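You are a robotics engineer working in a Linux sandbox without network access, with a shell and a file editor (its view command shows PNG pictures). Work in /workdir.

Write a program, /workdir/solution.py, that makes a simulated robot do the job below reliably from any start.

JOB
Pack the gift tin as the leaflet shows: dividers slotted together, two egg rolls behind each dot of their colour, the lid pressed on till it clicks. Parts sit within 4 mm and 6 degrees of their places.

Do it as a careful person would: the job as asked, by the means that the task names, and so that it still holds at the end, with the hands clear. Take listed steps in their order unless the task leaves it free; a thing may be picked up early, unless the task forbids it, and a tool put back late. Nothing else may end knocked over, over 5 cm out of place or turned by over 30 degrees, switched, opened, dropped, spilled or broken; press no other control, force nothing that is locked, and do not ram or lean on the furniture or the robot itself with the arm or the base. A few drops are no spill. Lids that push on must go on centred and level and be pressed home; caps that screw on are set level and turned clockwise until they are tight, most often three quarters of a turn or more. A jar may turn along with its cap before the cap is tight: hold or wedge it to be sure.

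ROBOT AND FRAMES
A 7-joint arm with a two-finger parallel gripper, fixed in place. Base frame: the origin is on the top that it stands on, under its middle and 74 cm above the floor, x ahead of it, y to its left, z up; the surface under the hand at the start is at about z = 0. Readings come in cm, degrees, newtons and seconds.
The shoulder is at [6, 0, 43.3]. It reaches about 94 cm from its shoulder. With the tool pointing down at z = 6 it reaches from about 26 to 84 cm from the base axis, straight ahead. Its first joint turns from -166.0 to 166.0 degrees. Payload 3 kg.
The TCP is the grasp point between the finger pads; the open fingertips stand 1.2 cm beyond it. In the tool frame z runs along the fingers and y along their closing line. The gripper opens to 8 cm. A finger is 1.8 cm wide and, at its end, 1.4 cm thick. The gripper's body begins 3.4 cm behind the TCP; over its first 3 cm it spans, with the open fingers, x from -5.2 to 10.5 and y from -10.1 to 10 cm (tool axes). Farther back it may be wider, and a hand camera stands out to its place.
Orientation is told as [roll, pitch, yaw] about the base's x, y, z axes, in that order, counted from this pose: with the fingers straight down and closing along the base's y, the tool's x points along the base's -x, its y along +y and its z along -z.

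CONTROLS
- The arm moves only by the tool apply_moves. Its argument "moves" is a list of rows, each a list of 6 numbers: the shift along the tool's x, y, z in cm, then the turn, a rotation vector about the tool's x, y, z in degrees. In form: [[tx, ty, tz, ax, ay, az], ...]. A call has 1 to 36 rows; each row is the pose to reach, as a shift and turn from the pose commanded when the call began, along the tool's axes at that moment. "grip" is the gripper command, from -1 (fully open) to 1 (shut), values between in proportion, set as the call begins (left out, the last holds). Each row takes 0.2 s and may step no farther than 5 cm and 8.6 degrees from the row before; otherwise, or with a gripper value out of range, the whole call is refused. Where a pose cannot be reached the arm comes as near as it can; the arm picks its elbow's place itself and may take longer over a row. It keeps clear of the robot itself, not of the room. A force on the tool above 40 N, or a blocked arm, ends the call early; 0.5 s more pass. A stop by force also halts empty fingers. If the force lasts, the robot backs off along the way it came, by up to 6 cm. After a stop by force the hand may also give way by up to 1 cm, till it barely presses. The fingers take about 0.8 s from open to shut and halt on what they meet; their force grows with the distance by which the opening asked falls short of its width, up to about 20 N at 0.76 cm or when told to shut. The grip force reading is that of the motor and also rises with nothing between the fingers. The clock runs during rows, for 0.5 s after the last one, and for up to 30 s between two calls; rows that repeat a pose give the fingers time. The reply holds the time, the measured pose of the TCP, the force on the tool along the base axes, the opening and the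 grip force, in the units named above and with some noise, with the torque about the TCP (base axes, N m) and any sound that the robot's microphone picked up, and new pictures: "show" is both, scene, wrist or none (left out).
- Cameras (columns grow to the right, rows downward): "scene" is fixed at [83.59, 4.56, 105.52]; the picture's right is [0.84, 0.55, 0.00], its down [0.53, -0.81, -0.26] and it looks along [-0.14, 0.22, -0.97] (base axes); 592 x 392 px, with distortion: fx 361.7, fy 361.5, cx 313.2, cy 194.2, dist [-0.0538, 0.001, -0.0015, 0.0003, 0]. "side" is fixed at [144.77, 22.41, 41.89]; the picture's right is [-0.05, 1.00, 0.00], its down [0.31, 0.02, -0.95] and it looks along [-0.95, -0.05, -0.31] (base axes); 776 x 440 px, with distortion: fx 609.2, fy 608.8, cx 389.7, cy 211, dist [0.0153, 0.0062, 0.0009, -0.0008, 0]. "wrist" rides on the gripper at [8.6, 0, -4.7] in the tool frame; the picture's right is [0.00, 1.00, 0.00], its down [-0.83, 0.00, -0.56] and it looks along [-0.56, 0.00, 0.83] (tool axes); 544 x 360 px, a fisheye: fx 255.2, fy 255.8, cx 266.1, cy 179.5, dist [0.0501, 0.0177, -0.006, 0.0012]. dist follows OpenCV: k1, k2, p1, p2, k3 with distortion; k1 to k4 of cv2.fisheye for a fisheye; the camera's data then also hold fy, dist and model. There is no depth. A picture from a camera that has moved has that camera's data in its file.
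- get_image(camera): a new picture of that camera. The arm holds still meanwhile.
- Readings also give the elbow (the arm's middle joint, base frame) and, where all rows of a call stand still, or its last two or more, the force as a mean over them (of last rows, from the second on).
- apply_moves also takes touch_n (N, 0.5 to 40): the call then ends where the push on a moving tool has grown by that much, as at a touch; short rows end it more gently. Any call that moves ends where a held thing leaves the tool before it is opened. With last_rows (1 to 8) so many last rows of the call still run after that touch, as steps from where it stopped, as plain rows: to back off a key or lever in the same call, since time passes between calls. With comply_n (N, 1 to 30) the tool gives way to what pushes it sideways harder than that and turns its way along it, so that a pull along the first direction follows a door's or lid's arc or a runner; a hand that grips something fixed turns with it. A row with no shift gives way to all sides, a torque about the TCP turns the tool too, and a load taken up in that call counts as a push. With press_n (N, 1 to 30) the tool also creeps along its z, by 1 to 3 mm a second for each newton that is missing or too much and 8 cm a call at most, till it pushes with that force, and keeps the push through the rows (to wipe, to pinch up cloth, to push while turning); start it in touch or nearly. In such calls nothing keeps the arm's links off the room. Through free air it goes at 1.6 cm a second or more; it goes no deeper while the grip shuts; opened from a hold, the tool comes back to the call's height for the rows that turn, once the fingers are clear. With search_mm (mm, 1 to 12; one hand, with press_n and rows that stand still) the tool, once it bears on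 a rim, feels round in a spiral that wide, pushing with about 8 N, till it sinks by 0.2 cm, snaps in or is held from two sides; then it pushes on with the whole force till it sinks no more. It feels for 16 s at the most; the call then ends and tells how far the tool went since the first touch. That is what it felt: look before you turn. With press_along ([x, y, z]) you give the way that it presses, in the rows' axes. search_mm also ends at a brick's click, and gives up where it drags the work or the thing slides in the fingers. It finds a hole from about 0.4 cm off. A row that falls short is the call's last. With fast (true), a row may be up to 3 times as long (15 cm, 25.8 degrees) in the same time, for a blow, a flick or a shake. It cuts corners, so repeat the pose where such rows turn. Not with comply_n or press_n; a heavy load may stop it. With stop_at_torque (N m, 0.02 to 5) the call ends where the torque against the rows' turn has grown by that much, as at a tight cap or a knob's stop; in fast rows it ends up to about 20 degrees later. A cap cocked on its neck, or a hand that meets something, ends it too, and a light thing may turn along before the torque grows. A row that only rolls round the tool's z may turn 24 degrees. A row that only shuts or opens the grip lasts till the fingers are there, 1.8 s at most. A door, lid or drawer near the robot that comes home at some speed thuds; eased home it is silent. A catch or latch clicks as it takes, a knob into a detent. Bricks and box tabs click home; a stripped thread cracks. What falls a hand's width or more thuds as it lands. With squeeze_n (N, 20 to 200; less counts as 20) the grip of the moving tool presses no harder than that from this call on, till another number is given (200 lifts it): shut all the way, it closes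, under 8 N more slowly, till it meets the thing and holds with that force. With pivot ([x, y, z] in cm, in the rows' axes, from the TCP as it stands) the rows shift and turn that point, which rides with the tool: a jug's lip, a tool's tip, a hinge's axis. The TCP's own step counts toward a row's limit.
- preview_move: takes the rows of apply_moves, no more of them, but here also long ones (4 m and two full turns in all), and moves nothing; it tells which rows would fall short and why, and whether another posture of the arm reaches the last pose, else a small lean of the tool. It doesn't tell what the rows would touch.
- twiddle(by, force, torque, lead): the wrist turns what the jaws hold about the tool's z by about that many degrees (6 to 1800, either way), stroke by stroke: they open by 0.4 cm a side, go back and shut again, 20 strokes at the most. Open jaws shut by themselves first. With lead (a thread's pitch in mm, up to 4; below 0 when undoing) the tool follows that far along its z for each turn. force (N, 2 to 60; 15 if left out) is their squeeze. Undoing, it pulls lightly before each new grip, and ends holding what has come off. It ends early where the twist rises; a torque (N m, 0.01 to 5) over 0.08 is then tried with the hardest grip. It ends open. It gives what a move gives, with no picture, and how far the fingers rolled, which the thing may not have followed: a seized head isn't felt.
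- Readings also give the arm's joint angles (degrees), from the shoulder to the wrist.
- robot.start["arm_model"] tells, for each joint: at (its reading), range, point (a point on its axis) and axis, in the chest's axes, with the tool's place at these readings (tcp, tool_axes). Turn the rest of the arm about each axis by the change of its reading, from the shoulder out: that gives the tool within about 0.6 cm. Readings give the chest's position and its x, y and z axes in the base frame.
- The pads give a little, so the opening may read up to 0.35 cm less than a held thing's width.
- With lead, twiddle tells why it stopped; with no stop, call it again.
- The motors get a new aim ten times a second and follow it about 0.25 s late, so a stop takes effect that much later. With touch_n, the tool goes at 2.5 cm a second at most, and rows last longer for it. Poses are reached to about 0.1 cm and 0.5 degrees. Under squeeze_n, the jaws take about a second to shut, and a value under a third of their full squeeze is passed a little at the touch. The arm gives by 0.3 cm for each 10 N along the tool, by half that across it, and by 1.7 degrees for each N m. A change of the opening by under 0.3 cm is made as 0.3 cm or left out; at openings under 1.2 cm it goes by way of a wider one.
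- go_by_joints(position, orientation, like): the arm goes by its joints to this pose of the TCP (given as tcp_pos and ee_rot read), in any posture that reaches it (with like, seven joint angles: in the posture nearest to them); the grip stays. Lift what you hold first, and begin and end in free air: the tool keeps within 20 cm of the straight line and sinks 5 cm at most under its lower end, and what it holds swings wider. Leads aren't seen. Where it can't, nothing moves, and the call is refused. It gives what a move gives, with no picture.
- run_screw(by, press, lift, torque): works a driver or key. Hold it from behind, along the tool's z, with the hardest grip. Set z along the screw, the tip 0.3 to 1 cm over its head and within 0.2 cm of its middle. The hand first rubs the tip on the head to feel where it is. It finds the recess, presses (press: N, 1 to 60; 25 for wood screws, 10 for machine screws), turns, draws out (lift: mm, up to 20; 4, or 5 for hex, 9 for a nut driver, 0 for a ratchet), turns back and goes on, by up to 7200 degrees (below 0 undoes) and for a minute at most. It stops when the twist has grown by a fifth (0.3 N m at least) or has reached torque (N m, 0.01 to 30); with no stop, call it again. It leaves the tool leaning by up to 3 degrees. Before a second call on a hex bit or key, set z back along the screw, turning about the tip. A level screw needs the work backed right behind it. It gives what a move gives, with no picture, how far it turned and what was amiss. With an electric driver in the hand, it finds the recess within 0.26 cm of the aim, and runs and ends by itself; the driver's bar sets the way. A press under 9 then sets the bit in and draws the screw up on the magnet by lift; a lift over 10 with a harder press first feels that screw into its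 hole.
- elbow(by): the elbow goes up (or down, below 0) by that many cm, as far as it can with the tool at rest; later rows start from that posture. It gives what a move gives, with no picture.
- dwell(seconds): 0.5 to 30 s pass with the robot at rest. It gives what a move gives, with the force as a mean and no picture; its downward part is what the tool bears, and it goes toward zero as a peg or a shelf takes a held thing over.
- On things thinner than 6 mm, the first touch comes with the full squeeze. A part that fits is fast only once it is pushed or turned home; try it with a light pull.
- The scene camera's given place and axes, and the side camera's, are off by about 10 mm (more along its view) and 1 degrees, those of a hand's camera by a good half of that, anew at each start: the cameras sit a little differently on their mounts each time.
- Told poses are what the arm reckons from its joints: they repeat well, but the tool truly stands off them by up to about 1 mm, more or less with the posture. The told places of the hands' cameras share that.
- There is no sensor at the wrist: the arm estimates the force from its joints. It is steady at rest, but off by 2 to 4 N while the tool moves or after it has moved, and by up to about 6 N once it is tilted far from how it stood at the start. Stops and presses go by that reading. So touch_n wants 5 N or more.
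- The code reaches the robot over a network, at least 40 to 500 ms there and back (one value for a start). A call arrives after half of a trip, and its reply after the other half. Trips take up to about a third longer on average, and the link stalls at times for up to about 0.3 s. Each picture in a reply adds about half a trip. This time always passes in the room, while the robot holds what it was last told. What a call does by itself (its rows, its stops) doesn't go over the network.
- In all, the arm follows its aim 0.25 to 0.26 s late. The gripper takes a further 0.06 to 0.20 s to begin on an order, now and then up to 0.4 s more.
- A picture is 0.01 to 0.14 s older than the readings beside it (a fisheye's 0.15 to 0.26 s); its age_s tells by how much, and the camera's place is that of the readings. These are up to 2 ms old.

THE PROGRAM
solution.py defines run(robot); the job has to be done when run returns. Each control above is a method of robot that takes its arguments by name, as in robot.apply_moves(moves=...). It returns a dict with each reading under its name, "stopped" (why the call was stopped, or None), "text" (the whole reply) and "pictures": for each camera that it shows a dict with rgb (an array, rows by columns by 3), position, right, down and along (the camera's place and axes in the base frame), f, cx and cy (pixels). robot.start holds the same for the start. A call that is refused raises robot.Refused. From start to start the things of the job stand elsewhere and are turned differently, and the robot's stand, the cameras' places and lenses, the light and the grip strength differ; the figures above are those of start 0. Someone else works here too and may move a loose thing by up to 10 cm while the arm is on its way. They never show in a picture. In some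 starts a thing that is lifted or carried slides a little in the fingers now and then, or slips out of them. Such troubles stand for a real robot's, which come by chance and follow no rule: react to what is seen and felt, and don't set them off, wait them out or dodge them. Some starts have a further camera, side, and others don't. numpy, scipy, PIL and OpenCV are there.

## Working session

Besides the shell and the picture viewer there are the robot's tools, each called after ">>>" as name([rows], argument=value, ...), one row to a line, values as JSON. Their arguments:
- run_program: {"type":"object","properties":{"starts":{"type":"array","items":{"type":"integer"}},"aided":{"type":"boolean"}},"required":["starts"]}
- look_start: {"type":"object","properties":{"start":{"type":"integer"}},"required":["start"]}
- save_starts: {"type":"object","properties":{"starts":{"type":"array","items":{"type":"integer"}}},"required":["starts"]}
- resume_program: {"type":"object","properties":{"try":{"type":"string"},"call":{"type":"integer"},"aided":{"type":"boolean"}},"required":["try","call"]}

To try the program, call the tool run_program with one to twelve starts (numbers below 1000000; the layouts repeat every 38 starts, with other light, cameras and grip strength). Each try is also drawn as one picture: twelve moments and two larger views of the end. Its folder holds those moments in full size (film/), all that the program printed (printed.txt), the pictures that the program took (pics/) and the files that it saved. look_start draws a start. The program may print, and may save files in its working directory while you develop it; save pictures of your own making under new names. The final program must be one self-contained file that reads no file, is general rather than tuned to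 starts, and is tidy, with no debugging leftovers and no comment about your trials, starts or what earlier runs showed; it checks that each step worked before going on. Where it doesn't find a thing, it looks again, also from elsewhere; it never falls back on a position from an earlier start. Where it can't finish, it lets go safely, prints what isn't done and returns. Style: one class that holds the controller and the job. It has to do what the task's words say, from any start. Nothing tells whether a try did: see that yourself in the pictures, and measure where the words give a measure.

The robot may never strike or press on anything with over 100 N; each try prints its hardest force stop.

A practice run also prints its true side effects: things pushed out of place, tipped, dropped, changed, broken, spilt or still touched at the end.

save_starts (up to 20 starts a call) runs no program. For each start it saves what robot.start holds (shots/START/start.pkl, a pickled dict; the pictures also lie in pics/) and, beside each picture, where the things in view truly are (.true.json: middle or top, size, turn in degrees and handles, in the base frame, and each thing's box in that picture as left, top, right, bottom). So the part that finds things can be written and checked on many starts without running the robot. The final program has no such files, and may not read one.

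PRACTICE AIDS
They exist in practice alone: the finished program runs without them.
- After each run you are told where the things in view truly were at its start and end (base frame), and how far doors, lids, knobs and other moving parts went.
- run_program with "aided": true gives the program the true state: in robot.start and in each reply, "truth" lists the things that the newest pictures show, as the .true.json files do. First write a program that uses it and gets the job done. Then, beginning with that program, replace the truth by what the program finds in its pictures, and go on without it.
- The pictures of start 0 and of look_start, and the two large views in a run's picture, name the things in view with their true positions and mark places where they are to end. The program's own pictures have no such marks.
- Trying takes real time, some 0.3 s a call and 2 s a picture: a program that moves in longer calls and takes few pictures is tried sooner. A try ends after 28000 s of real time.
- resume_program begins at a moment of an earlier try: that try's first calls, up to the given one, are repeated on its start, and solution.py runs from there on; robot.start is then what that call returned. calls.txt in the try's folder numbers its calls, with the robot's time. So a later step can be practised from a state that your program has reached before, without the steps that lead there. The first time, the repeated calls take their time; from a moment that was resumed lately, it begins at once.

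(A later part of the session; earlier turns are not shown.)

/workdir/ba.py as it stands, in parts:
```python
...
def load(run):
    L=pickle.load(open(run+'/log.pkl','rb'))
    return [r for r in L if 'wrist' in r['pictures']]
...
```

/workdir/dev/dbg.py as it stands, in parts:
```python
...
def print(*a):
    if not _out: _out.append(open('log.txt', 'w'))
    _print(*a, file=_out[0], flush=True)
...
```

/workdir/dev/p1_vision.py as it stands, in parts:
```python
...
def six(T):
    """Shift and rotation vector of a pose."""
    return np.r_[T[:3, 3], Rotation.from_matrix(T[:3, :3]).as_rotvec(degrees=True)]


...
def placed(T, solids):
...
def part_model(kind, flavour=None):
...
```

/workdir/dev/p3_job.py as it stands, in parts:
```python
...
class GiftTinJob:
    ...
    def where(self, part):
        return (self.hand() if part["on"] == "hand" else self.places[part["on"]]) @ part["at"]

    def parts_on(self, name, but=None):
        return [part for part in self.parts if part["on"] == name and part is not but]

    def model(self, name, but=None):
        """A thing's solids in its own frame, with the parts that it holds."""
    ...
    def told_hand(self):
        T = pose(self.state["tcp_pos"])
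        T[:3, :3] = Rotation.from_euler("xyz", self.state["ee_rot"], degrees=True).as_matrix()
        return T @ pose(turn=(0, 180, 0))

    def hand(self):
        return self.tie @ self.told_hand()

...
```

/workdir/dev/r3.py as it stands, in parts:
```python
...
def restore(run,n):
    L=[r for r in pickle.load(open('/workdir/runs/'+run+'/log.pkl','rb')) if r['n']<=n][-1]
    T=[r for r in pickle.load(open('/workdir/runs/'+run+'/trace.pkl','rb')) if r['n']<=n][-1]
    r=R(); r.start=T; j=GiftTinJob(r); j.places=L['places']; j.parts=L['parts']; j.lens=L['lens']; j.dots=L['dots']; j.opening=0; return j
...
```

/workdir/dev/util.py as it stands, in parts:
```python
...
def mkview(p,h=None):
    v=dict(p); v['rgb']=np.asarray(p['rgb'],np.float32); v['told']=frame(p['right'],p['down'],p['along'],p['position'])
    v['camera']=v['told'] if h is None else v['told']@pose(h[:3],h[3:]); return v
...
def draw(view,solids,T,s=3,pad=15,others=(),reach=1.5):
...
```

>>> run_program(starts=[30,27,24,11,16,37,3,31], aided=true)

```text
start 30: the program ran to its end; ended at 331 s after 230 calls; force stops 0; side effects: none; picture: runs/022_start30/film.png
truly, at the start (base frame, cm): long divider middle [24.5, 17.3, 5.1], turned -5.0 degrees; short divider middle [17.4, 9.4, 5.1], turned 85.0 degrees; short divider middle [21.6, 9.0, 5.1], turned 85.0 degrees; short divider middle [25.8, 8.6, 5.1], turned 85.0 degrees; short divider middle [30.0, 8.2, 5.1], turned 85.0 degrees; plain egg roll middle [75.0, 23.0, 5.1], turned -123.0 degrees; plain egg roll middle [68.2, 21.0, 5.1], turned -76.0 degrees; cocoa egg roll middle [79.8, 13.4, 5.1], turned -29.0 degrees; cocoa egg roll middle [67.3, 28.0, 5.1], turned 18.0 degrees; green tea egg roll middle [64.4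, 23.5, 5.1], turned 65.0 degrees; green tea egg roll middle [78.9, 20.5, 5.1], turned 112.0 degrees; strawberry egg roll middle [72.1, 18.5, 5.1], turned 159.0 degrees; strawberry egg roll middle [82.7, 17.9, 5.1], turned -154.0 degrees; black sesame egg roll middle [71.2, 25.5, 5.1], turned -107.0 degrees; black sesame egg roll middle [75.9, 15.9, 5.1], turned -60.0 degrees; gift tin lid middle [20.3, 31.6, 2.2], turned -33.0 degrees
truly, at the end (base frame, cm): long divider middle [48.2, 21.8, 5.4], turned 180.0 degrees; short divider middle [17.5, 9.4, 5.1], turned 85.0 degrees; short divider middle [49.4, 21.8, 5.4], turned 90.0 degrees; short divider middle [46.8, 21.8, 5.4], turned 90.0 degrees; short divider middle [44.1, 21.8, 5.4], turned 89.0 degrees; plain egg roll middle [75.0, 23.0, 5.1], turned -123.0 degrees; plain egg roll middle [68.2, 21.0, 5.1], turned -76.0 degrees; cocoa egg roll middle [79.8, 13.4, 5.1], turned -29.0 degrees; cocoa egg roll middle [67.3, 28.0, 5.1], turned 18.0 degrees; green tea egg roll middle [64.4, 23.5, 5.1], turned 65.0 degrees; green tea egg roll middle [78.9, 20.5, 5.1], turned 112.0 degrees; strawberry egg roll middle [72.1, 18.5, 5.1], turned 159.0 degrees; strawberry egg roll middle [82.7, 17.9, 5.1], turned -154.0 degrees; black sesame egg roll middle [71.2, 25.5, 5.1], turned -107.0 degrees; black sesame egg roll middle [75.9, 15.9, 5.1], turned -60.0 degrees; gift tin lid middle [20.3, 31.6, 2.2], turned -33.0 degrees

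start 27: the program ran to its end; ended at 346 s after 230 calls; force stops 0; side effects: none; picture: runs/022_start27/film.png
truly, at the start (base frame, cm): long divider middle [44.3, 11.3, 5.1], turned -132.0 degrees; short divider middle [42.1, 21.7, 5.1], turned -42.0 degrees; short divider middle [39.3, 18.5, 5.1], turned -42.0 degrees; short divider middle [36.5, 15.4, 5.1], turned -42.0 degrees; short divider middle [33.7, 12.2, 5.1], turned -42.0 degrees; plain egg roll middle [19.6, -34.1, 5.1], turned 168.0 degrees; plain egg roll middle [15.2, -28.5, 5.1], turned -145.0 degrees; cocoa egg roll middle [12.4, -42.0, 5.1], turned -98.0 degrees; cocoa egg roll middle [21.5, -25.1, 5.1], turned -51.0 degrees; green tea egg roll middle [16.2, -24.0, 5.1], turned -4.0 degrees; green tea egg roll middle [18.7, -38.6, 5.1], turned 43.0 degrees; strawberry egg roll middle [14.3, -33.0, 5.1], turned 90.0 degrees; strawberry egg roll middle [17.7, -43.1, 5.1], turned 137.0 degrees; black sesame egg roll middle [20.5, -29.6, 5.1], turned -176.0 degrees; black sesame egg roll middle [13.4, -37.5, 5.1], turned -129.0 degrees; gift tin lid middle [51.0, 4.0, 2.2], turned -112.0 degrees
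truly, at the end (base frame, cm): long divider middle [31.0, -7.0, 5.4], turned 45.0 degrees; short divider middle [33.8, -4.3, 5.4], turned 134.0 degrees; short divider middle [31.9, -6.1, 5.4], turned 135.0 degrees; short divider middle [30.0, -8.0, 5.4], turned -45.0 degrees; short divider middle [28.2, -9.9, 5.4], turned -45.0 degrees; plain egg roll middle [29.7, 1.6, 2.4], turned 50.0 degrees; plain egg roll middle [15.2, -28.5, 5.1], turned -145.0 degrees; cocoa egg roll middle [12.4, -42.0, 5.1], turned -98.0 degrees; cocoa egg roll middle [21.5, -25.1, 5.1], turned -51.0 degrees; green tea egg roll middle [16.2, -24.0, 5.1], turned -4.0 degrees; green tea egg roll middle [18.7, -38.6, 5.1], turned 43.0 degrees; strawberry egg roll middle [14.3, -33.0, 5.1], turned 90.0 degrees; strawberry egg roll middle [17.7, -43.1, 5.1], turned 137.0 degrees; black sesame egg roll middle [20.5, -29.6, 5.1], turned -176.0 degrees; black sesame egg roll middle [13.4, -37.5, 5.1], turned -129.0 degrees; gift tin lid middle [51.0, 4.0, 2.2], turned -112.0 degrees

start 24: the program ran to its end; ended at 472 s after 311 calls; force stops 0; side effects: none; picture: runs/022_start24/film.png
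truly, at the start (base frame, cm): long divider middle [24.2, 19.9, 5.1], turned 6.0 degrees; short divider middle [18.8, 10.8, 5.1], turned 96.0 degrees; short divider middle [23.0, 11.3, 5.1], turned 96.0 degrees; short divider middle [27.2, 11.7, 5.1], turned 96.0 degrees; short divider middle [31.4, 12.2, 5.1], turned 96.0 degrees; plain egg roll middle [72.5, 22.7, 5.1], turned -76.0 degrees; plain egg roll middle [69.3, 16.4, 5.1], turned -29.0 degrees; cocoa egg roll middle [82.7, 19.7, 5.1], turned 18.0 degrees; cocoa egg roll middle [63.6, 20.6, 5.1], turned 65.0 degrees; green tea egg roll middle [64.9, 15.3, 5.1], turned 112.0 degrees; green tea egg roll middle [77.0, 23.8, 5.1], turned 159.0 degrees; strawberry egg roll middle [73.8, 17.5, 5.1], turned -154.0 degrees; strawberry egg roll middle [81.5, 24.9, 5.1], turned -107.0 degrees; black sesame egg roll middle [68.1, 21.7, 5.1], turned -60.0 degrees; black sesame egg roll middle [78.3, 18.6, 5.1], turned -13.0 degrees; gift tin lid middle [26.4, 32.3, 2.2], turned -18.0 degrees
truly, at the end (base frame, cm): long divider middle [48.1, 21.8, 5.4], turned 0.0 degrees; short divider middle [52.1, 21.8, 5.4], turned 90.0 degrees; short divider middle [49.4, 21.8, 5.4], turned 90.0 degrees; short divider middle [46.7, 21.9, 5.4], turned 86.0 degrees; short divider middle [44.1, 21.9, 5.4], turned 90.0 degrees; plain egg roll middle [42.8, 20.5, 5.8], turned -15.0 degrees; plain egg roll middle [42.8, 23.1, 5.8], turned -43.0 degrees; cocoa egg roll middle [45.7, 23.3, 5.8], turned -57.0 degrees; cocoa egg roll middle [45.4, 22.2, 10.9], turned 99.0 degrees; green tea egg roll middle [64.9, 15.3, 5.1], turned 112.0 degrees; green tea egg roll middle [77.0, 23.8, 5.1], turned 159.0 degrees; strawberry egg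 roll middle [73.8, 17.5, 5.1], turned -154.0 degrees; strawberry egg roll middle [81.5, 24.9, 5.1], turned -107.0 degrees; black sesame egg roll middle [68.1, 21.7, 5.1], turned -60.0 degrees; black sesame egg roll middle [78.3, 18.6, 5.1], turned -13.0 degrees; gift tin lid middle [26.4, 32.3, 2.2], turned -18.0 degrees

start 11: the program ran to its end; ended at 374 s after 233 calls; force stops 0; side effects: none; picture: runs/022_start11/film.png
truly, at the start (base frame, cm): long divider middle [29.9, 59.8, 5.1], turned -116.0 degrees; short divider middle [25.1, 69.3, 5.1], turned -26.0 degrees; short divider middle [23.2, 65.5, 5.1], turned -26.0 degrees; short divider middle [21.3, 61.7, 5.1], turned -26.0 degrees; short divider middle [19.5, 58.0, 5.1], turned -26.0 degrees; plain egg roll middle [34.2, 5.4, 5.1], turned 152.0 degrees; plain egg roll middle [31.6, 12.0, 5.1], turned -161.0 degrees; cocoa egg roll middle [25.2, -0.2, 5.1], turned -114.0 degrees; cocoa egg roll middle [38.5, 13.6, 5.1], turned -67.0 degrees; green tea egg roll middle [33.7, 16.1, 5.1], turned -20.0 degrees; green tea egg roll middle [32.1, 1.3, 5.1], turned 27.0 degrees; strawberry egg roll middle [29.4, 7.9, 5.1], turned 74.0 degrees; strawberry egg roll middle [29.9, -2.7, 5.1], turned 121.0 degrees; black sesame egg roll middle [36.4, 9.5, 5.1], turned 168.0 degrees; black sesame egg roll middle [27.3, 3.9, 5.1], turned -145.0 degrees; gift tin lid middle [41.1, 58.9, 2.2], turned -87.0 degrees
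truly, at the end (base frame, cm): long divider middle [26.7, 36.8, 5.4], turned -90.0 degrees; short divider middle [26.7, 40.8, 5.4], turned 23.0 degrees; short divider middle [26.7, 38.2, 5.4], turned 0.0 degrees; short divider middle [26.7, 35.5, 5.4], turned 0.0 degrees; short divider middle [26.7, 32.9, 5.4], turned 0.0 degrees; plain egg roll middle [27.8, 42.5, 5.8], turned -177.0 degrees; plain egg roll middle [25.3, 41.5, 5.8], turned -116.0 degrees; cocoa egg roll middle [25.2, -0.2, 5.1], turned -114.0 degrees; cocoa egg roll middle [38.5, 13.6, 5.1], turned -67.0 degrees; green tea egg roll middle [33.7, 16.1, 5.1], turned -20.0 degrees; green tea egg roll middle [32.1, 1.3, 5.1], turned 27.0 degrees; strawberry egg roll middle [29.4, 7.9, 5.1], turned 74.0 degrees; strawberry egg roll middle [29.9, -2.7, 5.1], turned 121.0 degrees; black sesame egg roll middle [36.4, 9.5, 5.1], turned 168.0 degrees; black sesame egg roll middle [27.3, 3.9, 5.1], turned -145.0 degrees; gift tin lid middle [41.1, 58.9, 2.2], turned -87.0 degrees

start 16: the program ran to its end; ended at 438 s after 272 calls; force stops 0; side effects: gt roll2 is still touched; picture: runs/022_start16/film.png
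truly, at the start (base frame, cm): long divider middle [26.0, 59.0, 5.1], turned -87.0 degrees; short divider middle [17.3, 64.9, 5.1], turned 3.0 degrees; short divider middle [17.4, 60.7, 5.1], turned 3.0 degrees; short divider middle [17.6, 56.5, 5.1], turned 3.0 degrees; short divider middle [17.8, 52.3, 5.1], turned 3.0 degrees; plain egg roll middle [33.2, 8.0, 5.1], turned 158.0 degrees; plain egg roll middle [29.9, 14.3, 5.1], turned -155.0 degrees; cocoa egg roll middle [24.7, 1.5, 5.1], turned -108.0 degrees; cocoa egg roll middle [36.7, 16.5, 5.1], turned -61.0 degrees; green tea egg roll middle [31.7, 18.6, 5.1], turned -14.0 degrees; green tea egg roll middle [31.4, 3.8, 5.1], turned 33.0 degrees; strawberry egg roll middle [28.2, 10.1, 5.1], turned 80.0 degrees; strawberry egg roll middle [29.7, -0.5, 5.1], turned 127.0 degrees; black sesame egg roll middle [34.9, 12.3, 5.1], turned 174.0 degrees; black sesame egg roll middle [26.4, 5.8, 5.1], turned -139.0 degrees; gift tin lid middle [44.5, 62.2, 2.2], turned -93.0 degrees
truly, at the end (base frame, cm): long divider middle [26.8, 37.0, 5.4], turned -90.0 degrees; short divider middle [26.9, 41.0, 5.4], turned 0.0 degrees; short divider middle [26.8, 38.3, 5.4], turned 0.0 degrees; short divider middle [26.8, 35.7, 5.4], turned 0.0 degrees; short divider middle [26.8, 33.0, 5.4], turned 0.0 degrees; plain egg roll middle [28.1, 42.2, 5.8], turned -135.0 degrees; plain egg roll middle [25.5, 42.2, 5.8], turned -118.0 degrees; cocoa egg roll middle [24.7, 1.5, 15.7], turned -108.0 degrees; cocoa egg roll middle [28.2, 39.5, 5.8], turned -39.0 degrees; green tea egg roll middle [31.7, 18.6, 5.1], turned -14.0 degrees; green tea egg roll middle [31.4, 3.8, 5.1], turned 33.0 degrees; strawberry egg roll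 middle [28.2, 10.1, 5.1], turned 80.0 degrees; strawberry egg roll middle [29.7, -0.5, 5.1], turned 127.0 degrees; black sesame egg roll middle [34.9, 12.3, 5.1], turned 174.0 degrees; black sesame egg roll middle [26.4, 5.8, 5.1], turned -139.0 degrees; gift tin lid middle [44.5, 62.2, 2.2], turned -93.0 degrees

start 37: the program ran to its end; ended at 479 s after 268 calls; force stops 0; side effects: none; picture: runs/022_start37/film.png
truly, at the start (base frame, cm): long divider middle [25.2, 28.8, 5.1], turned 3.0 degrees; short divider middle [19.3, 20.0, 5.1], turned 93.0 degrees; short divider middle [23.5, 20.2, 5.1], turned 93.0 degrees; short divider middle [27.7, 20.4, 5.1], turned 93.0 degrees; short divider middle [31.9, 20.6, 5.1], turned 93.0 degrees; plain egg roll middle [77.5, 25.3, 5.1], turned -58.0 degrees; plain egg roll middle [76.5, 18.2, 5.1], turned -11.0 degrees; cocoa egg roll middle [88.2, 25.6, 5.1], turned 36.0 degrees; cocoa egg roll middle [69.7, 20.3, 5.1], turned 83.0 degrees; green tea egg roll middle [72.6, 15.8, 5.1], turned 130.0 degrees; green tea egg roll middle [81.4, 27.7, 5.1], turned 177.0 degrees; strawberry egg roll middle [80.4, 20.7, 5.1], turned -136.0 degrees; strawberry egg roll middle [85.3, 30.2, 5.1], turned -89.0 degrees; black sesame egg roll middle [73.6, 22.8, 5.1], turned -42.0 degrees; black sesame egg roll middle [84.3, 23.2, 5.1], turned 5.0 degrees; gift tin lid middle [24.2, 37.9, 2.2], turned 0.0 degrees
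truly, at the end (base frame, cm): long divider middle [48.1, 21.7, 5.4], turned 0.0 degrees; short divider middle [52.0, 21.7, 5.4], turned 90.0 degrees; short divider middle [49.4, 21.7, 5.4], turned 89.0 degrees; short divider middle [46.7, 21.7, 5.4], turned 90.0 degrees; short divider middle [44.0, 21.7, 5.4], turned 94.0 degrees; plain egg roll middle [42.6, 20.4, 5.8], turned -75.0 degrees; plain egg roll middle [42.7, 23.0, 5.8], turned 61.0 degrees; cocoa egg roll middle [47.6, 35.6, 1.0], turned -6.0 degrees; cocoa egg roll middle [69.7, 20.3, 5.1], turned 83.0 degrees; green tea egg roll middle [72.6, 15.8, 5.1], turned 130.0 degrees; green tea egg roll middle [81.4, 27.7, 5.1], turned 177.0 degrees; strawberry egg roll middle [80.4, 20.7, 5.1], turned -136.0 degrees; strawberry egg roll middle [85.3, 30.2, 5.1], turned -89.0 degrees; black sesame egg roll middle [73.6, 22.8, 5.1], turned -42.0 degrees; black sesame egg roll middle [84.3, 23.2, 5.1], turned 5.0 degrees; gift tin lid middle [24.2, 37.9, 2.2], turned 0.0 degrees

start 3: the program ran to its end; ended at 324 s after 208 calls; force stops 0; side effects: none; picture: runs/022_start3/film.png
truly, at the start (base frame, cm): long divider middle [36.0, 21.6, 5.1], turned -32.0 degrees; short divider middle [26.1, 17.7, 5.1], turned 58.0 degrees; short divider middle [29.7, 15.5, 5.1], turned 58.0 degrees; short divider middle [33.3, 13.3, 5.1], turned 58.0 degrees; short divider middle [36.8, 11.1, 5.1], turned 58.0 degrees; plain egg roll middle [80.0, 28.4, 5.1], turned -106.0 degrees; plain egg roll middle [74.2, 24.5, 5.1], turned -59.0 degrees; cocoa egg roll middle [87.5, 20.8, 5.1], turned -12.0 degrees; cocoa egg roll middle [71.2, 30.9, 5.1], turned 35.0 degrees; green tea egg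 roll middle [69.7, 25.7, 5.1], turned 82.0 degrees; green tea egg roll middle [84.5, 27.2, 5.1], turned 129.0 degrees; strawberry egg roll middle [78.6, 23.2, 5.1], turned 176.0 degrees; strawberry egg roll middle [88.9, 26.0, 5.1], turned -137.0 degrees; black sesame egg roll middle [75.6, 29.7, 5.1], turned -90.0 degrees; black sesame egg roll middle [83.0, 22.0, 5.1], turned -43.0 degrees; gift tin lid middle [31.2, 41.5, 2.2], turned 8.0 degrees
truly, at the end (base frame, cm): long divider middle [53.0, 26.8, 5.4], turned 0.0 degrees; short divider middle [57.0, 26.7, 5.4], turned 90.0 degrees; short divider middle [54.4, 26.7, 5.4], turned 90.0 degrees; short divider middle [51.7, 26.8, 5.4], turned 90.0 degrees; short divider middle [49.1, 26.8, 5.4], turned 90.0 degrees; plain egg roll middle [47.7, 28.0, 5.8], turned -150.0 degrees; plain egg roll middle [47.7, 25.4, 5.8], turned -88.0 degrees; cocoa egg roll middle [87.5, 20.8, 5.1], turned -12.0 degrees; cocoa egg roll middle [71.2, 30.9, 5.1], turned 35.0 degrees; green tea egg roll middle [69.7, 25.7, 5.1], turned 82.0 degrees; green tea egg roll middle [84.5, 27.2, 5.1], turned 129.0 degrees; strawberry egg roll middle [78.6, 23.2, 5.1], turned 176.0 degrees; strawberry egg roll middle [88.9, 26.0, 5.1], turned -137.0 degrees; black sesame egg roll middle [75.6, 29.7, 5.1], turned -90.0 degrees; black sesame egg roll middle [83.0, 22.0, 5.1], turned -43.0 degrees; gift tin lid middle [31.2, 41.5, 2.2], turned 8.0 degrees

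start 31: the program ran to its end; ended at 135 s after 72 calls; force stops 0; side effects: none; picture: runs/022_start31/film.png
truly, at the start (base frame, cm): long divider middle [27.8, 17.9, 5.1], turned -30.0 degrees; short divider middle [18.1, 13.6, 5.1], turned 60.0 degrees; short divider middle [21.8, 11.5, 5.1], turned 60.0 degrees; short divider middle [25.5, 9.5, 5.1], turned 60.0 degrees; short divider middle [29.1, 7.4, 5.1], turned 60.0 degrees; plain egg roll middle [79.3, 22.4, 5.1], turned -103.0 degrees; plain egg roll middle [73.7, 18.2, 5.1], turned -56.0 degrees; cocoa egg roll middle [87.1, 15.1, 5.1], turned -9.0 degrees; cocoa egg roll middle [70.4, 24.4, 5.1], turned 38.0 degrees; green tea egg roll middle [69.2, 19.2, 5.1], turned 85.0 degrees; green tea egg roll middle [83.8, 21.4, 5.1], turned 132.0 degrees; strawberry egg roll middle [78.2, 17.1, 5.1], turned 179.0 degrees; strawberry egg roll middle [88.3, 20.4, 5.1], turned -134.0 degrees; black sesame egg roll middle [74.9, 23.4, 5.1], turned -87.0 degrees; black sesame egg roll middle [82.6, 16.1, 5.1], turned -40.0 degrees; gift tin lid middle [22.3, 36.5, 2.2], turned 16.0 degrees
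truly, at the end (base frame, cm): long divider middle [48.0, 21.8, 5.4], turned -1.0 degrees; short divider middle [18.2, 13.6, 5.1], turned 61.0 degrees; short divider middle [21.8, 11.6, 5.1], turned 60.0 degrees; short divider middle [25.5, 9.5, 5.1], turned 60.0 degrees; short divider middle [44.1, 21.8, 5.4], turned 90.0 degrees; plain egg roll middle [79.3, 22.4, 5.1], turned -103.0 degrees; plain egg roll middle [73.7, 18.2, 5.1], turned -56.0 degrees; cocoa egg roll middle [87.1, 15.1, 5.1], turned -9.0 degrees; cocoa egg roll middle [70.4, 24.4, 5.1], turned 38.0 degrees; green tea egg roll middle [69.2, 19.2, 5.1], turned 85.0 degrees; green tea egg roll middle [83.8, 21.4, 5.1], turned 132.0 degrees; strawberry egg roll middle [78.2, 17.1, 5.1], turned 179.0 degrees; strawberry egg roll middle [88.3, 20.4, 5.1], turned -134.0 degrees; black sesame egg roll middle [74.9, 23.4, 5.1], turned -87.0 degrees; black sesame egg roll middle [82.6, 16.1, 5.1], turned -40.0 degrees; gift tin lid middle [22.3, 36.5, 2.2], turned 16.0 degrees
```

```bash
cd /workdir; cat > dev/sum.sh <<'EOF'
#!/bin/bash
cd /workdir
for d in runs/$1*; do echo "== $d refusals $(grep -c REFUSED $d/log.txt) $(cat $d/hang.txt | head -3 | tr '\n' ' ')"; grep -E "Not done|Error|RECOVER|LOWER F|PRESS|stopped|blocked|no route|taken [^h]|False|None \[0" $d/log.txt | grep -v "TAKE" | cut -c1-${2:-170} | head -${3:-9}; done
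cd dev; timeout 200 python slide.py "$1*" | cut -c1-700
EOF
chmod +x dev/sum.sh; dev/sum.sh 022
```

```text
== runs/022_start11 refusals 0 
  #201 apply t324 [-0.69  0.04  1.17  0.    0.   -0.  ] p[25.39 42.26 13.81] F[ 0.1  0.6 -0.8] w1.88/2.5 stopped in row 5: the force on the tool changed by as much as was
[#201 t324] LOWER FAILED
  #206 apply t333 [-0.59 -0.02  1.28  0.    0.   -0.  ] p[25.29 42.11 13.79] F[ 0.1  0.1 -1.8] w1.86/2.6 stopped in row 4: the force on the tool changed by as much as was
[#206 t333] LOWER FAILED
  #212 apply t343 [0 0 0 0 0 0] p[25.48 42.26 12.83] F[ 0.   0.6 -1.5] w1.86/1.2 stopped in row 1: the held thing left the tool; the commanded pose is now the measured on
  #214 apply t346 [-0.23 -0.03  0.7   0.    0.   -0.  ] p[25.56 42.36 12.11] F[ 2.1 -0.8  0.7] w1.86/3.1 stopped in row 3: the force on the tool changed by as much as was
[#214 t346] LOWER FAILED
[#228 t365] height tin None [0.22, 0.24, 0.21, 0.14] true-belief [-0.7  -0.31  0.12] dyaw 0.0 tilt 0(0.5)
[#230 t368] height tin None [0.16, 0.15, 0.14, 0.24] true-belief [-0.7  -0.3   0.15] dyaw 0.0 tilt 0(0.6)
== runs/022_start16 refusals 4 
  #121 apply t200 [-0.05 -0.08  5.23  0.    0.   -0.  ] p[26.92 35.81 10.45] F[-0.1 -1.5  1.6] w0.00/16.6 stopped in row 18: the force on the tool changed by as much as w
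[#122 t202] PRESS True
  #168 apply t277 [ 1.31  0.01 -3.25 -0.   -0.    0.  ] p[33.25  7.98  8.17] F[-0.3  0.9 -2.6] w1.85/1.6 stopped in row 1: the held thing left the tool; the commanded pos
[#170 t280] taken None w 3.44 0.0 tilt 22 [-0.03  0.    6.91] [ 72.  -1. -53. 163. -12.  39.  -8.]
[#170 t280] RECOVER roll
  #181 apply t297 [0 0 0 0 0 0] p[33.22  8.    7.86] F[ 0.1  3.1 -1. ] w1.81/1.4 stopped in row 1: the held thing left the tool; the commanded pose is now the measured on
  #232 apply t373 [0 0 0 0 0 0] p[36.77 16.58  7.79] F[-1.5  0.3  1.4] w1.81/1.4 stopped in row 1: the held thing left the tool; the commanded pose is now the measured on
[#272 t438] no route
[#272 t438] no route
== runs/022_start24 refusals 3 
  #35 apply t68 [-0.74  0.01  2.47  0.    0.    0.  ] p[47.98 21.81  7.69] F[-0.7 -0.5  2.2] w0.16/27.4 stopped in row 8: the force on the tool changed by as much as was 
  #93 apply t152 [ 0.01 -0.01  5.18 -0.    0.    0.  ] p[46.84 21.86 10.45] F[ 0.3 -1.1  0.4] w0.00/20.6 stopped in row 18: the force on the tool changed by as much as wa
[#94 t153] PRESS True
  #161 apply t254 [ 0.   -0.01  5.19 -0.    0.    0.  ] p[52.17 21.83 10.45] F[0.3 0.6 1. ] w0.00/20.7 stopped in row 19: the force on the tool changed by as much as was 
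[#162 t256] PRESS True
  #203 apply t312 [0 0 0 0 0 0] p[72.52 22.71  7.78] F[ 0.4 -0.4  0.2] w1.79/2.2 stopped in row 1: the held thing left the tool; the commanded pose is now the measured on
  #240 apply t370 [-0.49 -0.01  1.32 -0.    0.   -0.  ] p[45.52 22.86 14.21] F[0.  1.1 1.9] w1.84/1.8 stopped in row 5: the force on the tool changed by as much as was as
[#240 t370] LOWER FAILED
  #247 apply t381 [-0.24 -0.04  1.43 -0.    0.   -0.  ] p[45.64 22.85 14.13] F[0.1 0.4 2.5] w1.86/2.1 stopped in row 4: the force on the tool changed by as much as was as
== runs/022_start27 refusals 17 
[#19 t46] no route
  #62 apply t106 [-0.42  0.09  2.58  0.    0.    0.  ] p[30.93 -6.92  7.75] F[ 0.  -1.5  1.9] w0.17/20.9 stopped in row 8: the force on the tool changed by as much as was
  #222 apply t333 [-0.21  0.02  1.96  0.   -0.    0.  ] p[35.64 -4.35 12.65] F[-0.4 -0.2  2.2] w1.85/1.0 stopped in row 4: the force on the tool changed by as much as was
[#225 t336] height tin None [0.22, 0.23, 0.19, 0.15] true-belief [ 8.09  2.24 -3.48] dyaw 0.0 tilt 111(0.4)
[#227 t341] height tin None [0.31, 0.26, 0.28, 0.27] true-belief [ 8.06  2.23 -3.43] dyaw 0.0 tilt 111(0.4)
[#227 t341] RECOVER roll
[#230 t346] height block None [0.14, 0.06, 0.06, 0.06] true-belief [4.65 5.52 0.03] dyaw 0.0 tilt 0(0.0)
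Not done: a roll was lost
== runs/022_start3 refusals 0 
[#203 t317] height tin None [0.32, 0.01, 0.09, 0.04] true-belief [-0.02 -0.05  0.03] dyaw 0.0 tilt 0(0.1)
[#205 t320] height tin None [0.3, 0.32, 0.15, 0.1] true-belief [-0.   -0.03  0.04] dyaw 0.0 tilt 0(0.1)
[#205 t320] RECOVER roll
[#208 t324] height block None [0.11, 0.07, 0.06, 0.12] true-belief [25.69  6.05  0.74] dyaw 0.0 tilt 0(0.0)
Not done: a roll was lost
== runs/022_start30 refusals 36 
  #42 apply t85 [ 0.05 -0.01  2.64 -0.    0.    0.  ] p[47.88 21.8   7.68] F[0.1 1.3 1.6] w0.14/29.3 stopped in row 8: the force on the tool changed by as much as was ask
  #79 apply t137 [-0.04  0.02  5.17 -0.   -0.    0.  ] p[44.27 21.78 10.38] F[0.4 2.2 1.2] w0.00/23.2 stopped in row 18: the force on the tool changed by as much as was a
[#80 t139] PRESS True
  #154 apply t236 [-0.   -0.04  5.15 -0.    0.   -0.  ] p[49.47 21.88 10.38] F[0.3 0.7 0.5] w0.00/21.8 stopped in row 19: the force on the tool changed by as much as was 
[#155 t237] PRESS True
[#171 t254] no route
[#171 t254] no route
[#171 t254] no route
[#209 t311] no route
== runs/022_start31 refusals 0 
  #41 apply t92 [-0.8   0.03  2.47 -0.    0.   -0.  ] p[47.97 21.77  7.73] F[1.9 1.  0.3] w0.17/29.8 stopped in row 8: the force on the tool changed by as much as was ask
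[#69 t131] height tin None [0.32, 0.32, 0.35, 0.28] true-belief [ 0.02 -0.    0.11] dyaw 0.2 tilt 0(0.1)
[#69 t131] RECOVER short
[#72 t135] height rack None [0.02, 0.02, 0.07, 0.3] true-belief [ 0.07  4.22 -0.01] dyaw -0.3 tilt 0(0.0)
Not done: a short divider was lost
== runs/022_start37 refusals 0 
  #112 apply t204 [-1.13 -0.03  1.31  0.   -0.   -0.  ] p[49.38 23.54 14.35] F[-1.6 -0.4  2.4] w0.16/29.2 stopped in row 2: the force on the tool changed by as much as wa
[#112 t204] LOWER FAILED
  #117 apply t212 [-0.99  0.    1.08 -0.   -0.    0.  ] p[49.46 23.49 14.33] F[-2.1 -2.2  1. ] w0.16/28.6 stopped in row 5: the force on the tool changed by as much as wa
[#117 t212] LOWER FAILED
  #123 apply t222 [-1.14 -0.    1.37 -0.12 -0.19  0.4 ] p[49.45 24.06 14.39] F[-1.3  0.2  3.2] w0.16/29.4 stopped in row 2: the force on the tool changed by as much as wa
[#123 t222] LOWER FAILED
  #131 apply t235 [-1.16  0.06  1.26  0.   -0.    0.  ] p[49.56 22.97 13.95] F[-1.4 -0.9  0.3] w0.16/28.8 stopped in row 3: the force on the tool changed by as much as wa
[#131 t235] LOWER FAILED
  #138 apply t246 [-1.24  0.06  1.34  0.    0.    0.  ] p[49.54 24.47 14.44] F[-2.7 -1.   1.6] w0.16/29.2 stopped in row 2: the force on the tool changed by as much as wa
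022_start11 217 #198 plain egg apply z16 d[ 0.6 -0.  -1.1] w1.83/1.8  | #199 plain egg apply z14 d[ 0.3 -0.  -1.5] w1.86/1.6  | #201 plain egg apply z14 d[ 0.3 -0.1 -0. ] w1.88/2.5 stopped in row 5: the force on | #211 plain egg apply z13 d[ 0.3 -0.1 -0. ] w1.91/3.8  | #213 plain egg apply z12 d[-0.1  0.3  0.1] w1.86/2.9 
022_start16 246 
022_start24 286 #239 cocoa egg apply z15 d[ 0.3  0.1 -1.1] w1.84/1.1  | #240 cocoa egg apply z14 d[ 0.1 -0.  -0.6] w1.84/1.8 stopped in row 5: the force on | #302 cocoa egg apply z13 d[-0.2 -0.  -1.1] w1.81/1.8  | #303 cocoa egg apply z12 d[ 0.  -0.  -0.7] w1.84/2.8 stopped in row 5: the force on
022_start27 198 #221 plain egg apply z14 d[-0.1  0.  -1. ] w1.82/1.5  | #222 plain egg apply z13 d[-0.1  0.1 -0.8] w1.85/1.0 stopped in row 4: the force on
022_start3 192 
022_start30 169 
022_start31 65 
022_start37 249 #103 short div apply z11 d[-0.7 -0.1  0.4] w0.16/28.6  | #257 cocoa egg apply z16 d[ 0.3 -0.  -0.6] w1.84/1.7  | #259 cocoa egg apply z14 d[ 0.8 -0.1 -1.8] w1.88/2.5 
```

```bash
cd /workdir && for r in 11 24 27 37; do echo == $r; grep -E "taken|in_hand|LOWER|track tin" runs/022_start$r/log.txt | sed -e 's/true-belief//g; s/  */ /g' | awk -v r=$r '{n=substr($1,3)+0; if ((r==11&&n>185&&n<215)||(r==24&&n>228&&n<250)||(r==27&&n>200)||(r==37&&((n>100&&n<115)||n>245))) print}' | cut -c1-230; done
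```

```text
== 11
[#190 t310] taken hand w 1.83 1.3 tilt 22 [-0.01 0. 8.08] [ 29. -3. -5. 162. 3. 42. 4.]
[#194 t314] track tin 0.0 True [0.62] [-0.02 0.03 -0.02 0.09 0. 0.06]
[#194 t314] in_hand 1.81 [0.4, 0.4, 0.32, 0.34, 0.48, 0.67, 0.56, 0.36] [ 0.59 -0. 1.83 -0.29 -3.93 0.03] | before [-0.02 -0.06 0.06] dyaw 0.0 tilt 0(0.4) | after [-0.44 -0.07 -1.73] dyaw 0.0 tilt 0(4.4)
[#200 t322] in_hand 0.00 [0.32, 0.43, 0.32, 0.23, 0.38, 0.29, 0.15, 0.42] [ 0. -0. 0. 0. -0. -0.] | before [-0.08 -0.08 0.94] dyaw 0.0 tilt 9(0.5) | after [-0.08 -0.08 0.94] dyaw 0.0 tilt 9(0.5)
[#201 t324] LOWER FAILED
[#203 t327] track tin 0.0 True [0.49] [ 0.01 -0.03 0.01 0.08 0.01 0.03]
[#203 t327] in_hand 1.58 [0.49, 0.54, 0.42, 0.35, 0.68, 0.71, 0.32, 0.57] [-0.21 -0.03 1.57 0.12 1.81 -0.01] | before [-0.37 -0.11 1.07] dyaw 0.0 tilt 13(0.5) | after [-0.28 -0.08 -0.51] dyaw 0.0 tilt 13(1.3)
[#206 t333] LOWER FAILED
[#208 t336] track tin 0.0 True [0.54] [ 0.06 0.06 -0.01 0.05 0.04 -0.02]
[#208 t336] in_hand -0.00 [0.56, 0.71, 0.62, 0.57, 0.66, 0.54, 0.35, 0.68] [-0. 0.02 -0. 0.1 0.01 -0.02] | before [-0.44 -0.02 -0.45] dyaw 0.0 tilt 14(0.5) | after [-0.44 -0.04 -0.45] dyaw 0.0 tilt 14(0.5)
[#212 t343] in_hand 0.00 [0.3, 0.35, 0.4, 0.33, 0.28, 0.32, 0.28, 0.41] [ 0. 0. 0. -0. -0. 0.] | before [-0.51 -0.2 -0.39] dyaw 0.0 tilt 17(0.6) | after [-0.51 -0.2 -0.39] dyaw 0.0 tilt 17(0.6)
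[#214 t346] LOWER FAILED
== 24
[#232 t358] taken hand w 1.82 1.2 tilt 12 [-0.06 0. 7.05] [ 14. 57. 1. 70. -6. 42. -160.]
[#236 t363] track tin 0.0 True [0.69] [-0.02 0.07 0.02 0.04 0.03 0.09]
[#236 t363] in_hand 1.61 [0.35, 0.43, 0.45, 0.53, 0.6, 0.67, 0.61, 0.3] [ 0.57 0.04 1.63 0.17 -4.39 0. ] | before [ 0.11 -0.03 -0.05] dyaw 0.0 tilt 1(0.4) | after [-0.27 -0.07 -1.65] dyaw 0.0 tilt 1(4.1)
[#240 t370] LOWER FAILED
[#242 t372] track tin 0.0 True [0.65] [ 0. -0.02 -0. 0.12 -0.03 0.04]
[#242 t372] in_hand -0.92 [0.57, 0.7, 0.95, 0.53, 0.69, 0.64, 0.35, 0.94] [-0.47 0.02 -0.92 -0.05 4.67 0.02] | before [-0.05 0.02 0.17] dyaw 0.0 tilt 12(0.1) | after [-0.01 0. 1.11] dyaw 0.0 tilt 12(4.7)
[#246 t379] in_hand 0.00 [0.54, 0.41, 0.36, 0.29, 0.54, 0.61, 0.26, 0.3] [ 0. -0.01 -0. -0.16 -0. -0.01] | before [-0.02 -0.07 1.18] dyaw 0.0 tilt 7(0.1) | after [-0.02 -0.07 1.18] dyaw 0.0 tilt 7(0.2)
[#247 t381] LOWER FAILED
[#249 t384] track tin 0.0 True [0.71] [-0.04 0. -0.02 0.15 -0.01 -0.02]
[#249 t384] in_hand 0.16 [0.71, 0.96, 0.52, 0.42, 0.94, 0.73, 0.86, 0.96] [-0.21 -0.01 0.15 -0.28 1.88 0.01] | before [-0.08 -0.07 1.12] dyaw 0.0 tilt 9(0.1) | after [-0.04 -0.09 0.97] dyaw 0.0 tilt 9(1.8)
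== 27
[#206 t311] taken hand w 1.82 1.5 tilt -0 [-0.02 0. 7.08] [-51. 4. -16. 162. 4. 15. 15.]
[#216 t323] track tin 0.0 True [0.69] [ 0.06 -0. 0.04 -0.08 0.03 -0.21]
[#216 t323] in_hand -0.03 [0.34, 0.4, 0.31, 0.45, 0.24, 0.22, 0.55, 0.32] [ 0.85 0.05 0.02 0.01 -6.68 0. ] | before [ 0.12 -0.06 -0.08] dyaw 0.0 tilt 1(0.4) | after [-0.24 -0.11 -0.04] dyaw 0.0 tilt 1(7.1)
[#220 t329] in_hand -0.00 [0.42, 0.4, 0.22, 0.26, 0.17, 0.25, 0.34, 0.33] [ 0. 0. -0. -0.14 0. -0.03] | before [-0.21 -0.03 -0.02] dyaw 0.0 tilt 6(0.3) | after [-0.22 -0.04 -0.02] dyaw 0.0 tilt 6(0.4)
[#227 t341] track tin 0.0 True [0.66] [-0.03 -0. -0.05 0.01 0.06 0.27]
== 37
[#104 t192] taken hand w 0.16 29.1 tilt 42 [1.58 0. 6.14] [ 61. 10. 0. 152. -24. 58. -10.]
[#108 t197] track tin 0.0 True [0.77] [ 0.01 -0.01 -0. 0.04 -0.02 -0.07]
[#108 t197] in_hand -0.00 [0.86] [ 0. 0.09 0. 0.69 -0. 0.27] | before [ 0.28 0.08 -0.77] dyaw 0.4 tilt 7(0.3) | after [ 0.28 0.02 -0.77] dyaw 0.2 tilt 7(0.7)
[#112 t204] LOWER FAILED
[#114 t207] track tin 0.0 True [0.75] [ 0. 0.02 -0.02 0.04 -0.03 -0.07]
[#114 t207] in_hand -0.00 [0.88] [-0. 0. -0. 0.03 0. 0.13] | before [ 0.28 0.04 -0.75] dyaw -0.2 tilt 7(0.4) | after [ 0.28 0.03 -0.75] dyaw -0.4 tilt 7(0.4)
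[#250 t444] taken hand w 1.84 1.3 tilt 30 [0.02 0. 7.94] [ 11. 66. 10. 60. -16. 25. -172.]
[#254 t452] track tin 0.0 True [0.53] [ 0.02 -0. -0.04 0. 0.01 0.05]
[#254 t452] in_hand -0.15 [0.37, 0.52, 0.5, 0.52, 0.44, 0.36, 0.59, 0.44] [ 0.66 0. -0.12 -0.3 -5.14 -0.04] | before [-0.03 0.05 -0.09] dyaw 0.0 tilt 0(0.1) | after [-0.31 0.02 0.07] dyaw 0.0 tilt 0(5.1)
[#258 t459] in_hand 0.00 [0.22, 0.25, 0.33, 0.36, 0.45, 0.36, 0.16, 0.13] [-0. 0. 0. -0. 0. 0.] | before [-0.27 0.08 0.85] dyaw 0.0 tilt 7(0.2) | after [-0.27 0.08 0.85] dyaw 0.0 tilt 7(0.2)
[#265 t472] track tin 0.0 True [0.46] [-0.02 -0.09 -0.06 0.08 0. -0.14]
```

```bash
cd /workdir/dev && cat > r7.py <<'EOF'
from r3 import *
def crop(run,n,mode):
    r=[x for x in pickle.load(open('/workdir/runs/'+run+'/log.pkl','rb')) if x['n']==n][0]
    j=restore(run,n); j.tie=r['hand']@inv(j.told_hand()); v=mkview(r['pic'],six(r['lens']))
    P=j.parts_on('hand')[0] if mode=='h' else [p for p in j.parts_on('tin') if p['kind']==mode][-1]
    others=placed(j.hand(),j.model('hand',P))+placed(j.places['tin'],j.model('tin',P))
    im=draw(v,part_model(P['kind'],P['flavour']),j.where(P),3,22,others); return im[:520,:330]
ims=[crop(*a) for a in (('022_start11',194,'h'),('022_start24',236,'h'),('022_start27',216,'h'),('022_start27',220,'h'),('022_start3',203,'roll'),('022_start3',205,'roll'))]
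H=max(i.shape[0] for i in ims)
cv2.imwrite('/workdir/v/h.png',np.hstack([np.pad(i,((0,H-i.shape[0]),(0,4),(0,0))) for i in ims])[...,::-1])
EOF
timeout 100 python r7.py
```

```text
(no output)
```

View /workdir/v/h.png

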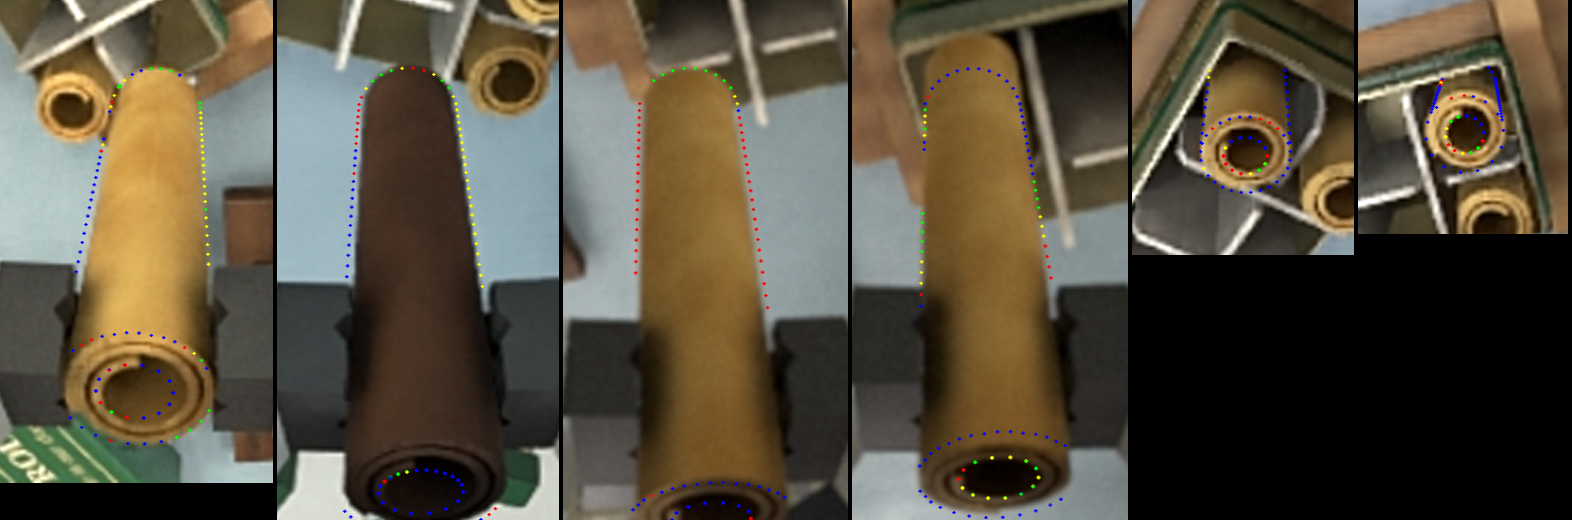

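```bash
cd /workdir && tail -14 runs/022_start16/log.txt | cut -c1-200; grep -A200 "TAKE short None \[17" runs/022_start30/log.txt | grep -v REFUSED | cut -c1-170 | head -30; python - <<'EOF'
import pickle,numpy as np,glob
for run in sorted(glob.glob('/workdir/runs/022*')+glob.glob('/workdir/runs/019*')):
    last={};out=[]
    for r in pickle.load(open(run+'/trace.pkl','rb')):
        L=[t for t in r['truth'] if 'long' in t['name']]
        if not L or L[0]['centre'][2]!=5.4: continue
        for t in r['truth']:
            if 'short' in t['name'] and t['centre'][2]<8.5 and np.linalg.norm(np.subtract(t['centre'],L[0]['centre'])[:2])<5:
                k=int(round(np.dot(np.subtract(t['centre'],L[0]['centre'])[:2],[np.cos(np.radians(L[0]['yaw'])),np.sin(np.radians(L[0]['yaw']))])/2.64+1.5)); d=(t['yaw']-L[0]['yaw'])%180-90
                if abs(d-last.get(k,0))>=2: out.append('#%d k%d %.0f z%.1f w%.1f'%(r['n'],k,d,t['centre'][2],r['grip_width'])); last[k]=d
    print(run[-11:],out)
EOF
```

```text
  #259 REFUSED go_by_joints it found no way there; nothing [ 32.  27. -56. 156.  30. 110. -32.] [ 63.  52. -96. 156.  27. 124. -29.]
  #260 REFUSED go_by_joints it found no way there; nothing [ 32.  27. -56. 156.  30. 110. -32.] [ 48.  39. -76. 156.  28. 117. -31.]
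[#265 t426] track block 0.0 True [0.8] [ 0.01 -0.07  0.06  0.    0.   -0.  ]
[#272 t438] taken hand w 1.89 1.2 tilt 12 [-0.02  0.    6.96] [ -30.   16.   51.  159.  145.  -27. -163.]
[#272 t438] no route
[#272 t438] no route
[#272 t438] no route
[#272 t438] no route
[#272 t438] no route
[#272 t438] no route
[#272 t438] no route
[#272 t438] no route
Not done: there is no way to bring a roll to the tin
[#272 t438] END
[#155 t237] TAKE short None [17.48  9.45  1.31]
  #164 preview: would fall short: row 1 (row 1: the arm would meet the robot's body; short by 0.9 cm and 0.0 degrees; another posture of the arm reaches the last pose)
  #171 preview: would fall short: row 1 (row 1: the arm would meet the robot's body; short by 2.3 cm and 0.0 degrees; another posture of the arm reaches the last pose)
[#171 t254] no route
[#171 t254] no route
[#171 t254] no route
  #173 preview: would fall short: row 1 (row 1: the arm would meet the robot's body; short by 3.4 cm and 0.0 degrees; another posture of the arm reaches the last pose)
  #175 preview: would fall short: row 1, 2 (row 1: the arm would meet the robot's body; short by 9.1 cm and 0.0 degrees; another posture of the arm reaches the last pose)
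  #184 preview: would fall short: row 1 (row 1: the arm would meet the robot's body; short by 1.3 cm and 6.0 degrees; another posture of the arm reaches the last pose)
  #188 preview: would fall short: row 1, 2 (row 1: the arm would meet the robot's body; short by 9.4 cm and 0.0 degrees; another posture of the arm reaches the last pose)
  #199 preview: would fall short: row 1, 2 (row 1: the arm would meet the robot's body; short by 7.3 cm and 0.0 degrees; another posture of the arm reaches the last pose)
  #209 preview: would fall short: row 1, 2 (row 1: the arm would meet the robot's body; short by 10.2 cm and 0.0 degrees; another posture of the arm reaches the last pose
[#209 t311] no route
  #214 posture differs [  84.   -4.  -28.  169.  153.  -18. -181.] [  72.   -3.  -16.  168.  156.  -18. -185.]
  #230 preview: would fall short: row 1, 2 (row 1: the arm would meet the robot's body; short by 10.2 cm and 0.0 degrees; another posture of the arm reaches the last pose
Not done: there is no way to reach a short divider
[#230 t331] END
019_start11 []
019_start19 ['#65 k0 -3 z5.4 w1.3']
019_start25 []
019_start27 []
019_start30 []
/019_start8 []
022_start11 ['#199 k0 2 z5.3 w1.9', '#201 k0 5 z5.3 w1.9', '#202 k0 7 z5.4 w1.9', '#206 k0 12 z5.4 w1.9', '#211 k0 15 z5.3 w1.9', '#212 k0 21 z5.4 w1.9', '#213 k0 24 z5.3 w1.9', '#222 k0 22 z5.4 w1.8']
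022_start16 []
022_start24 ['#278 k1 -4 z5.4 w3.0']
022_start27 []
/022_start3 []
022_start30 []
022_start31 []
022_start37 ['#262 k0 4 z5.4 w3.0']
```

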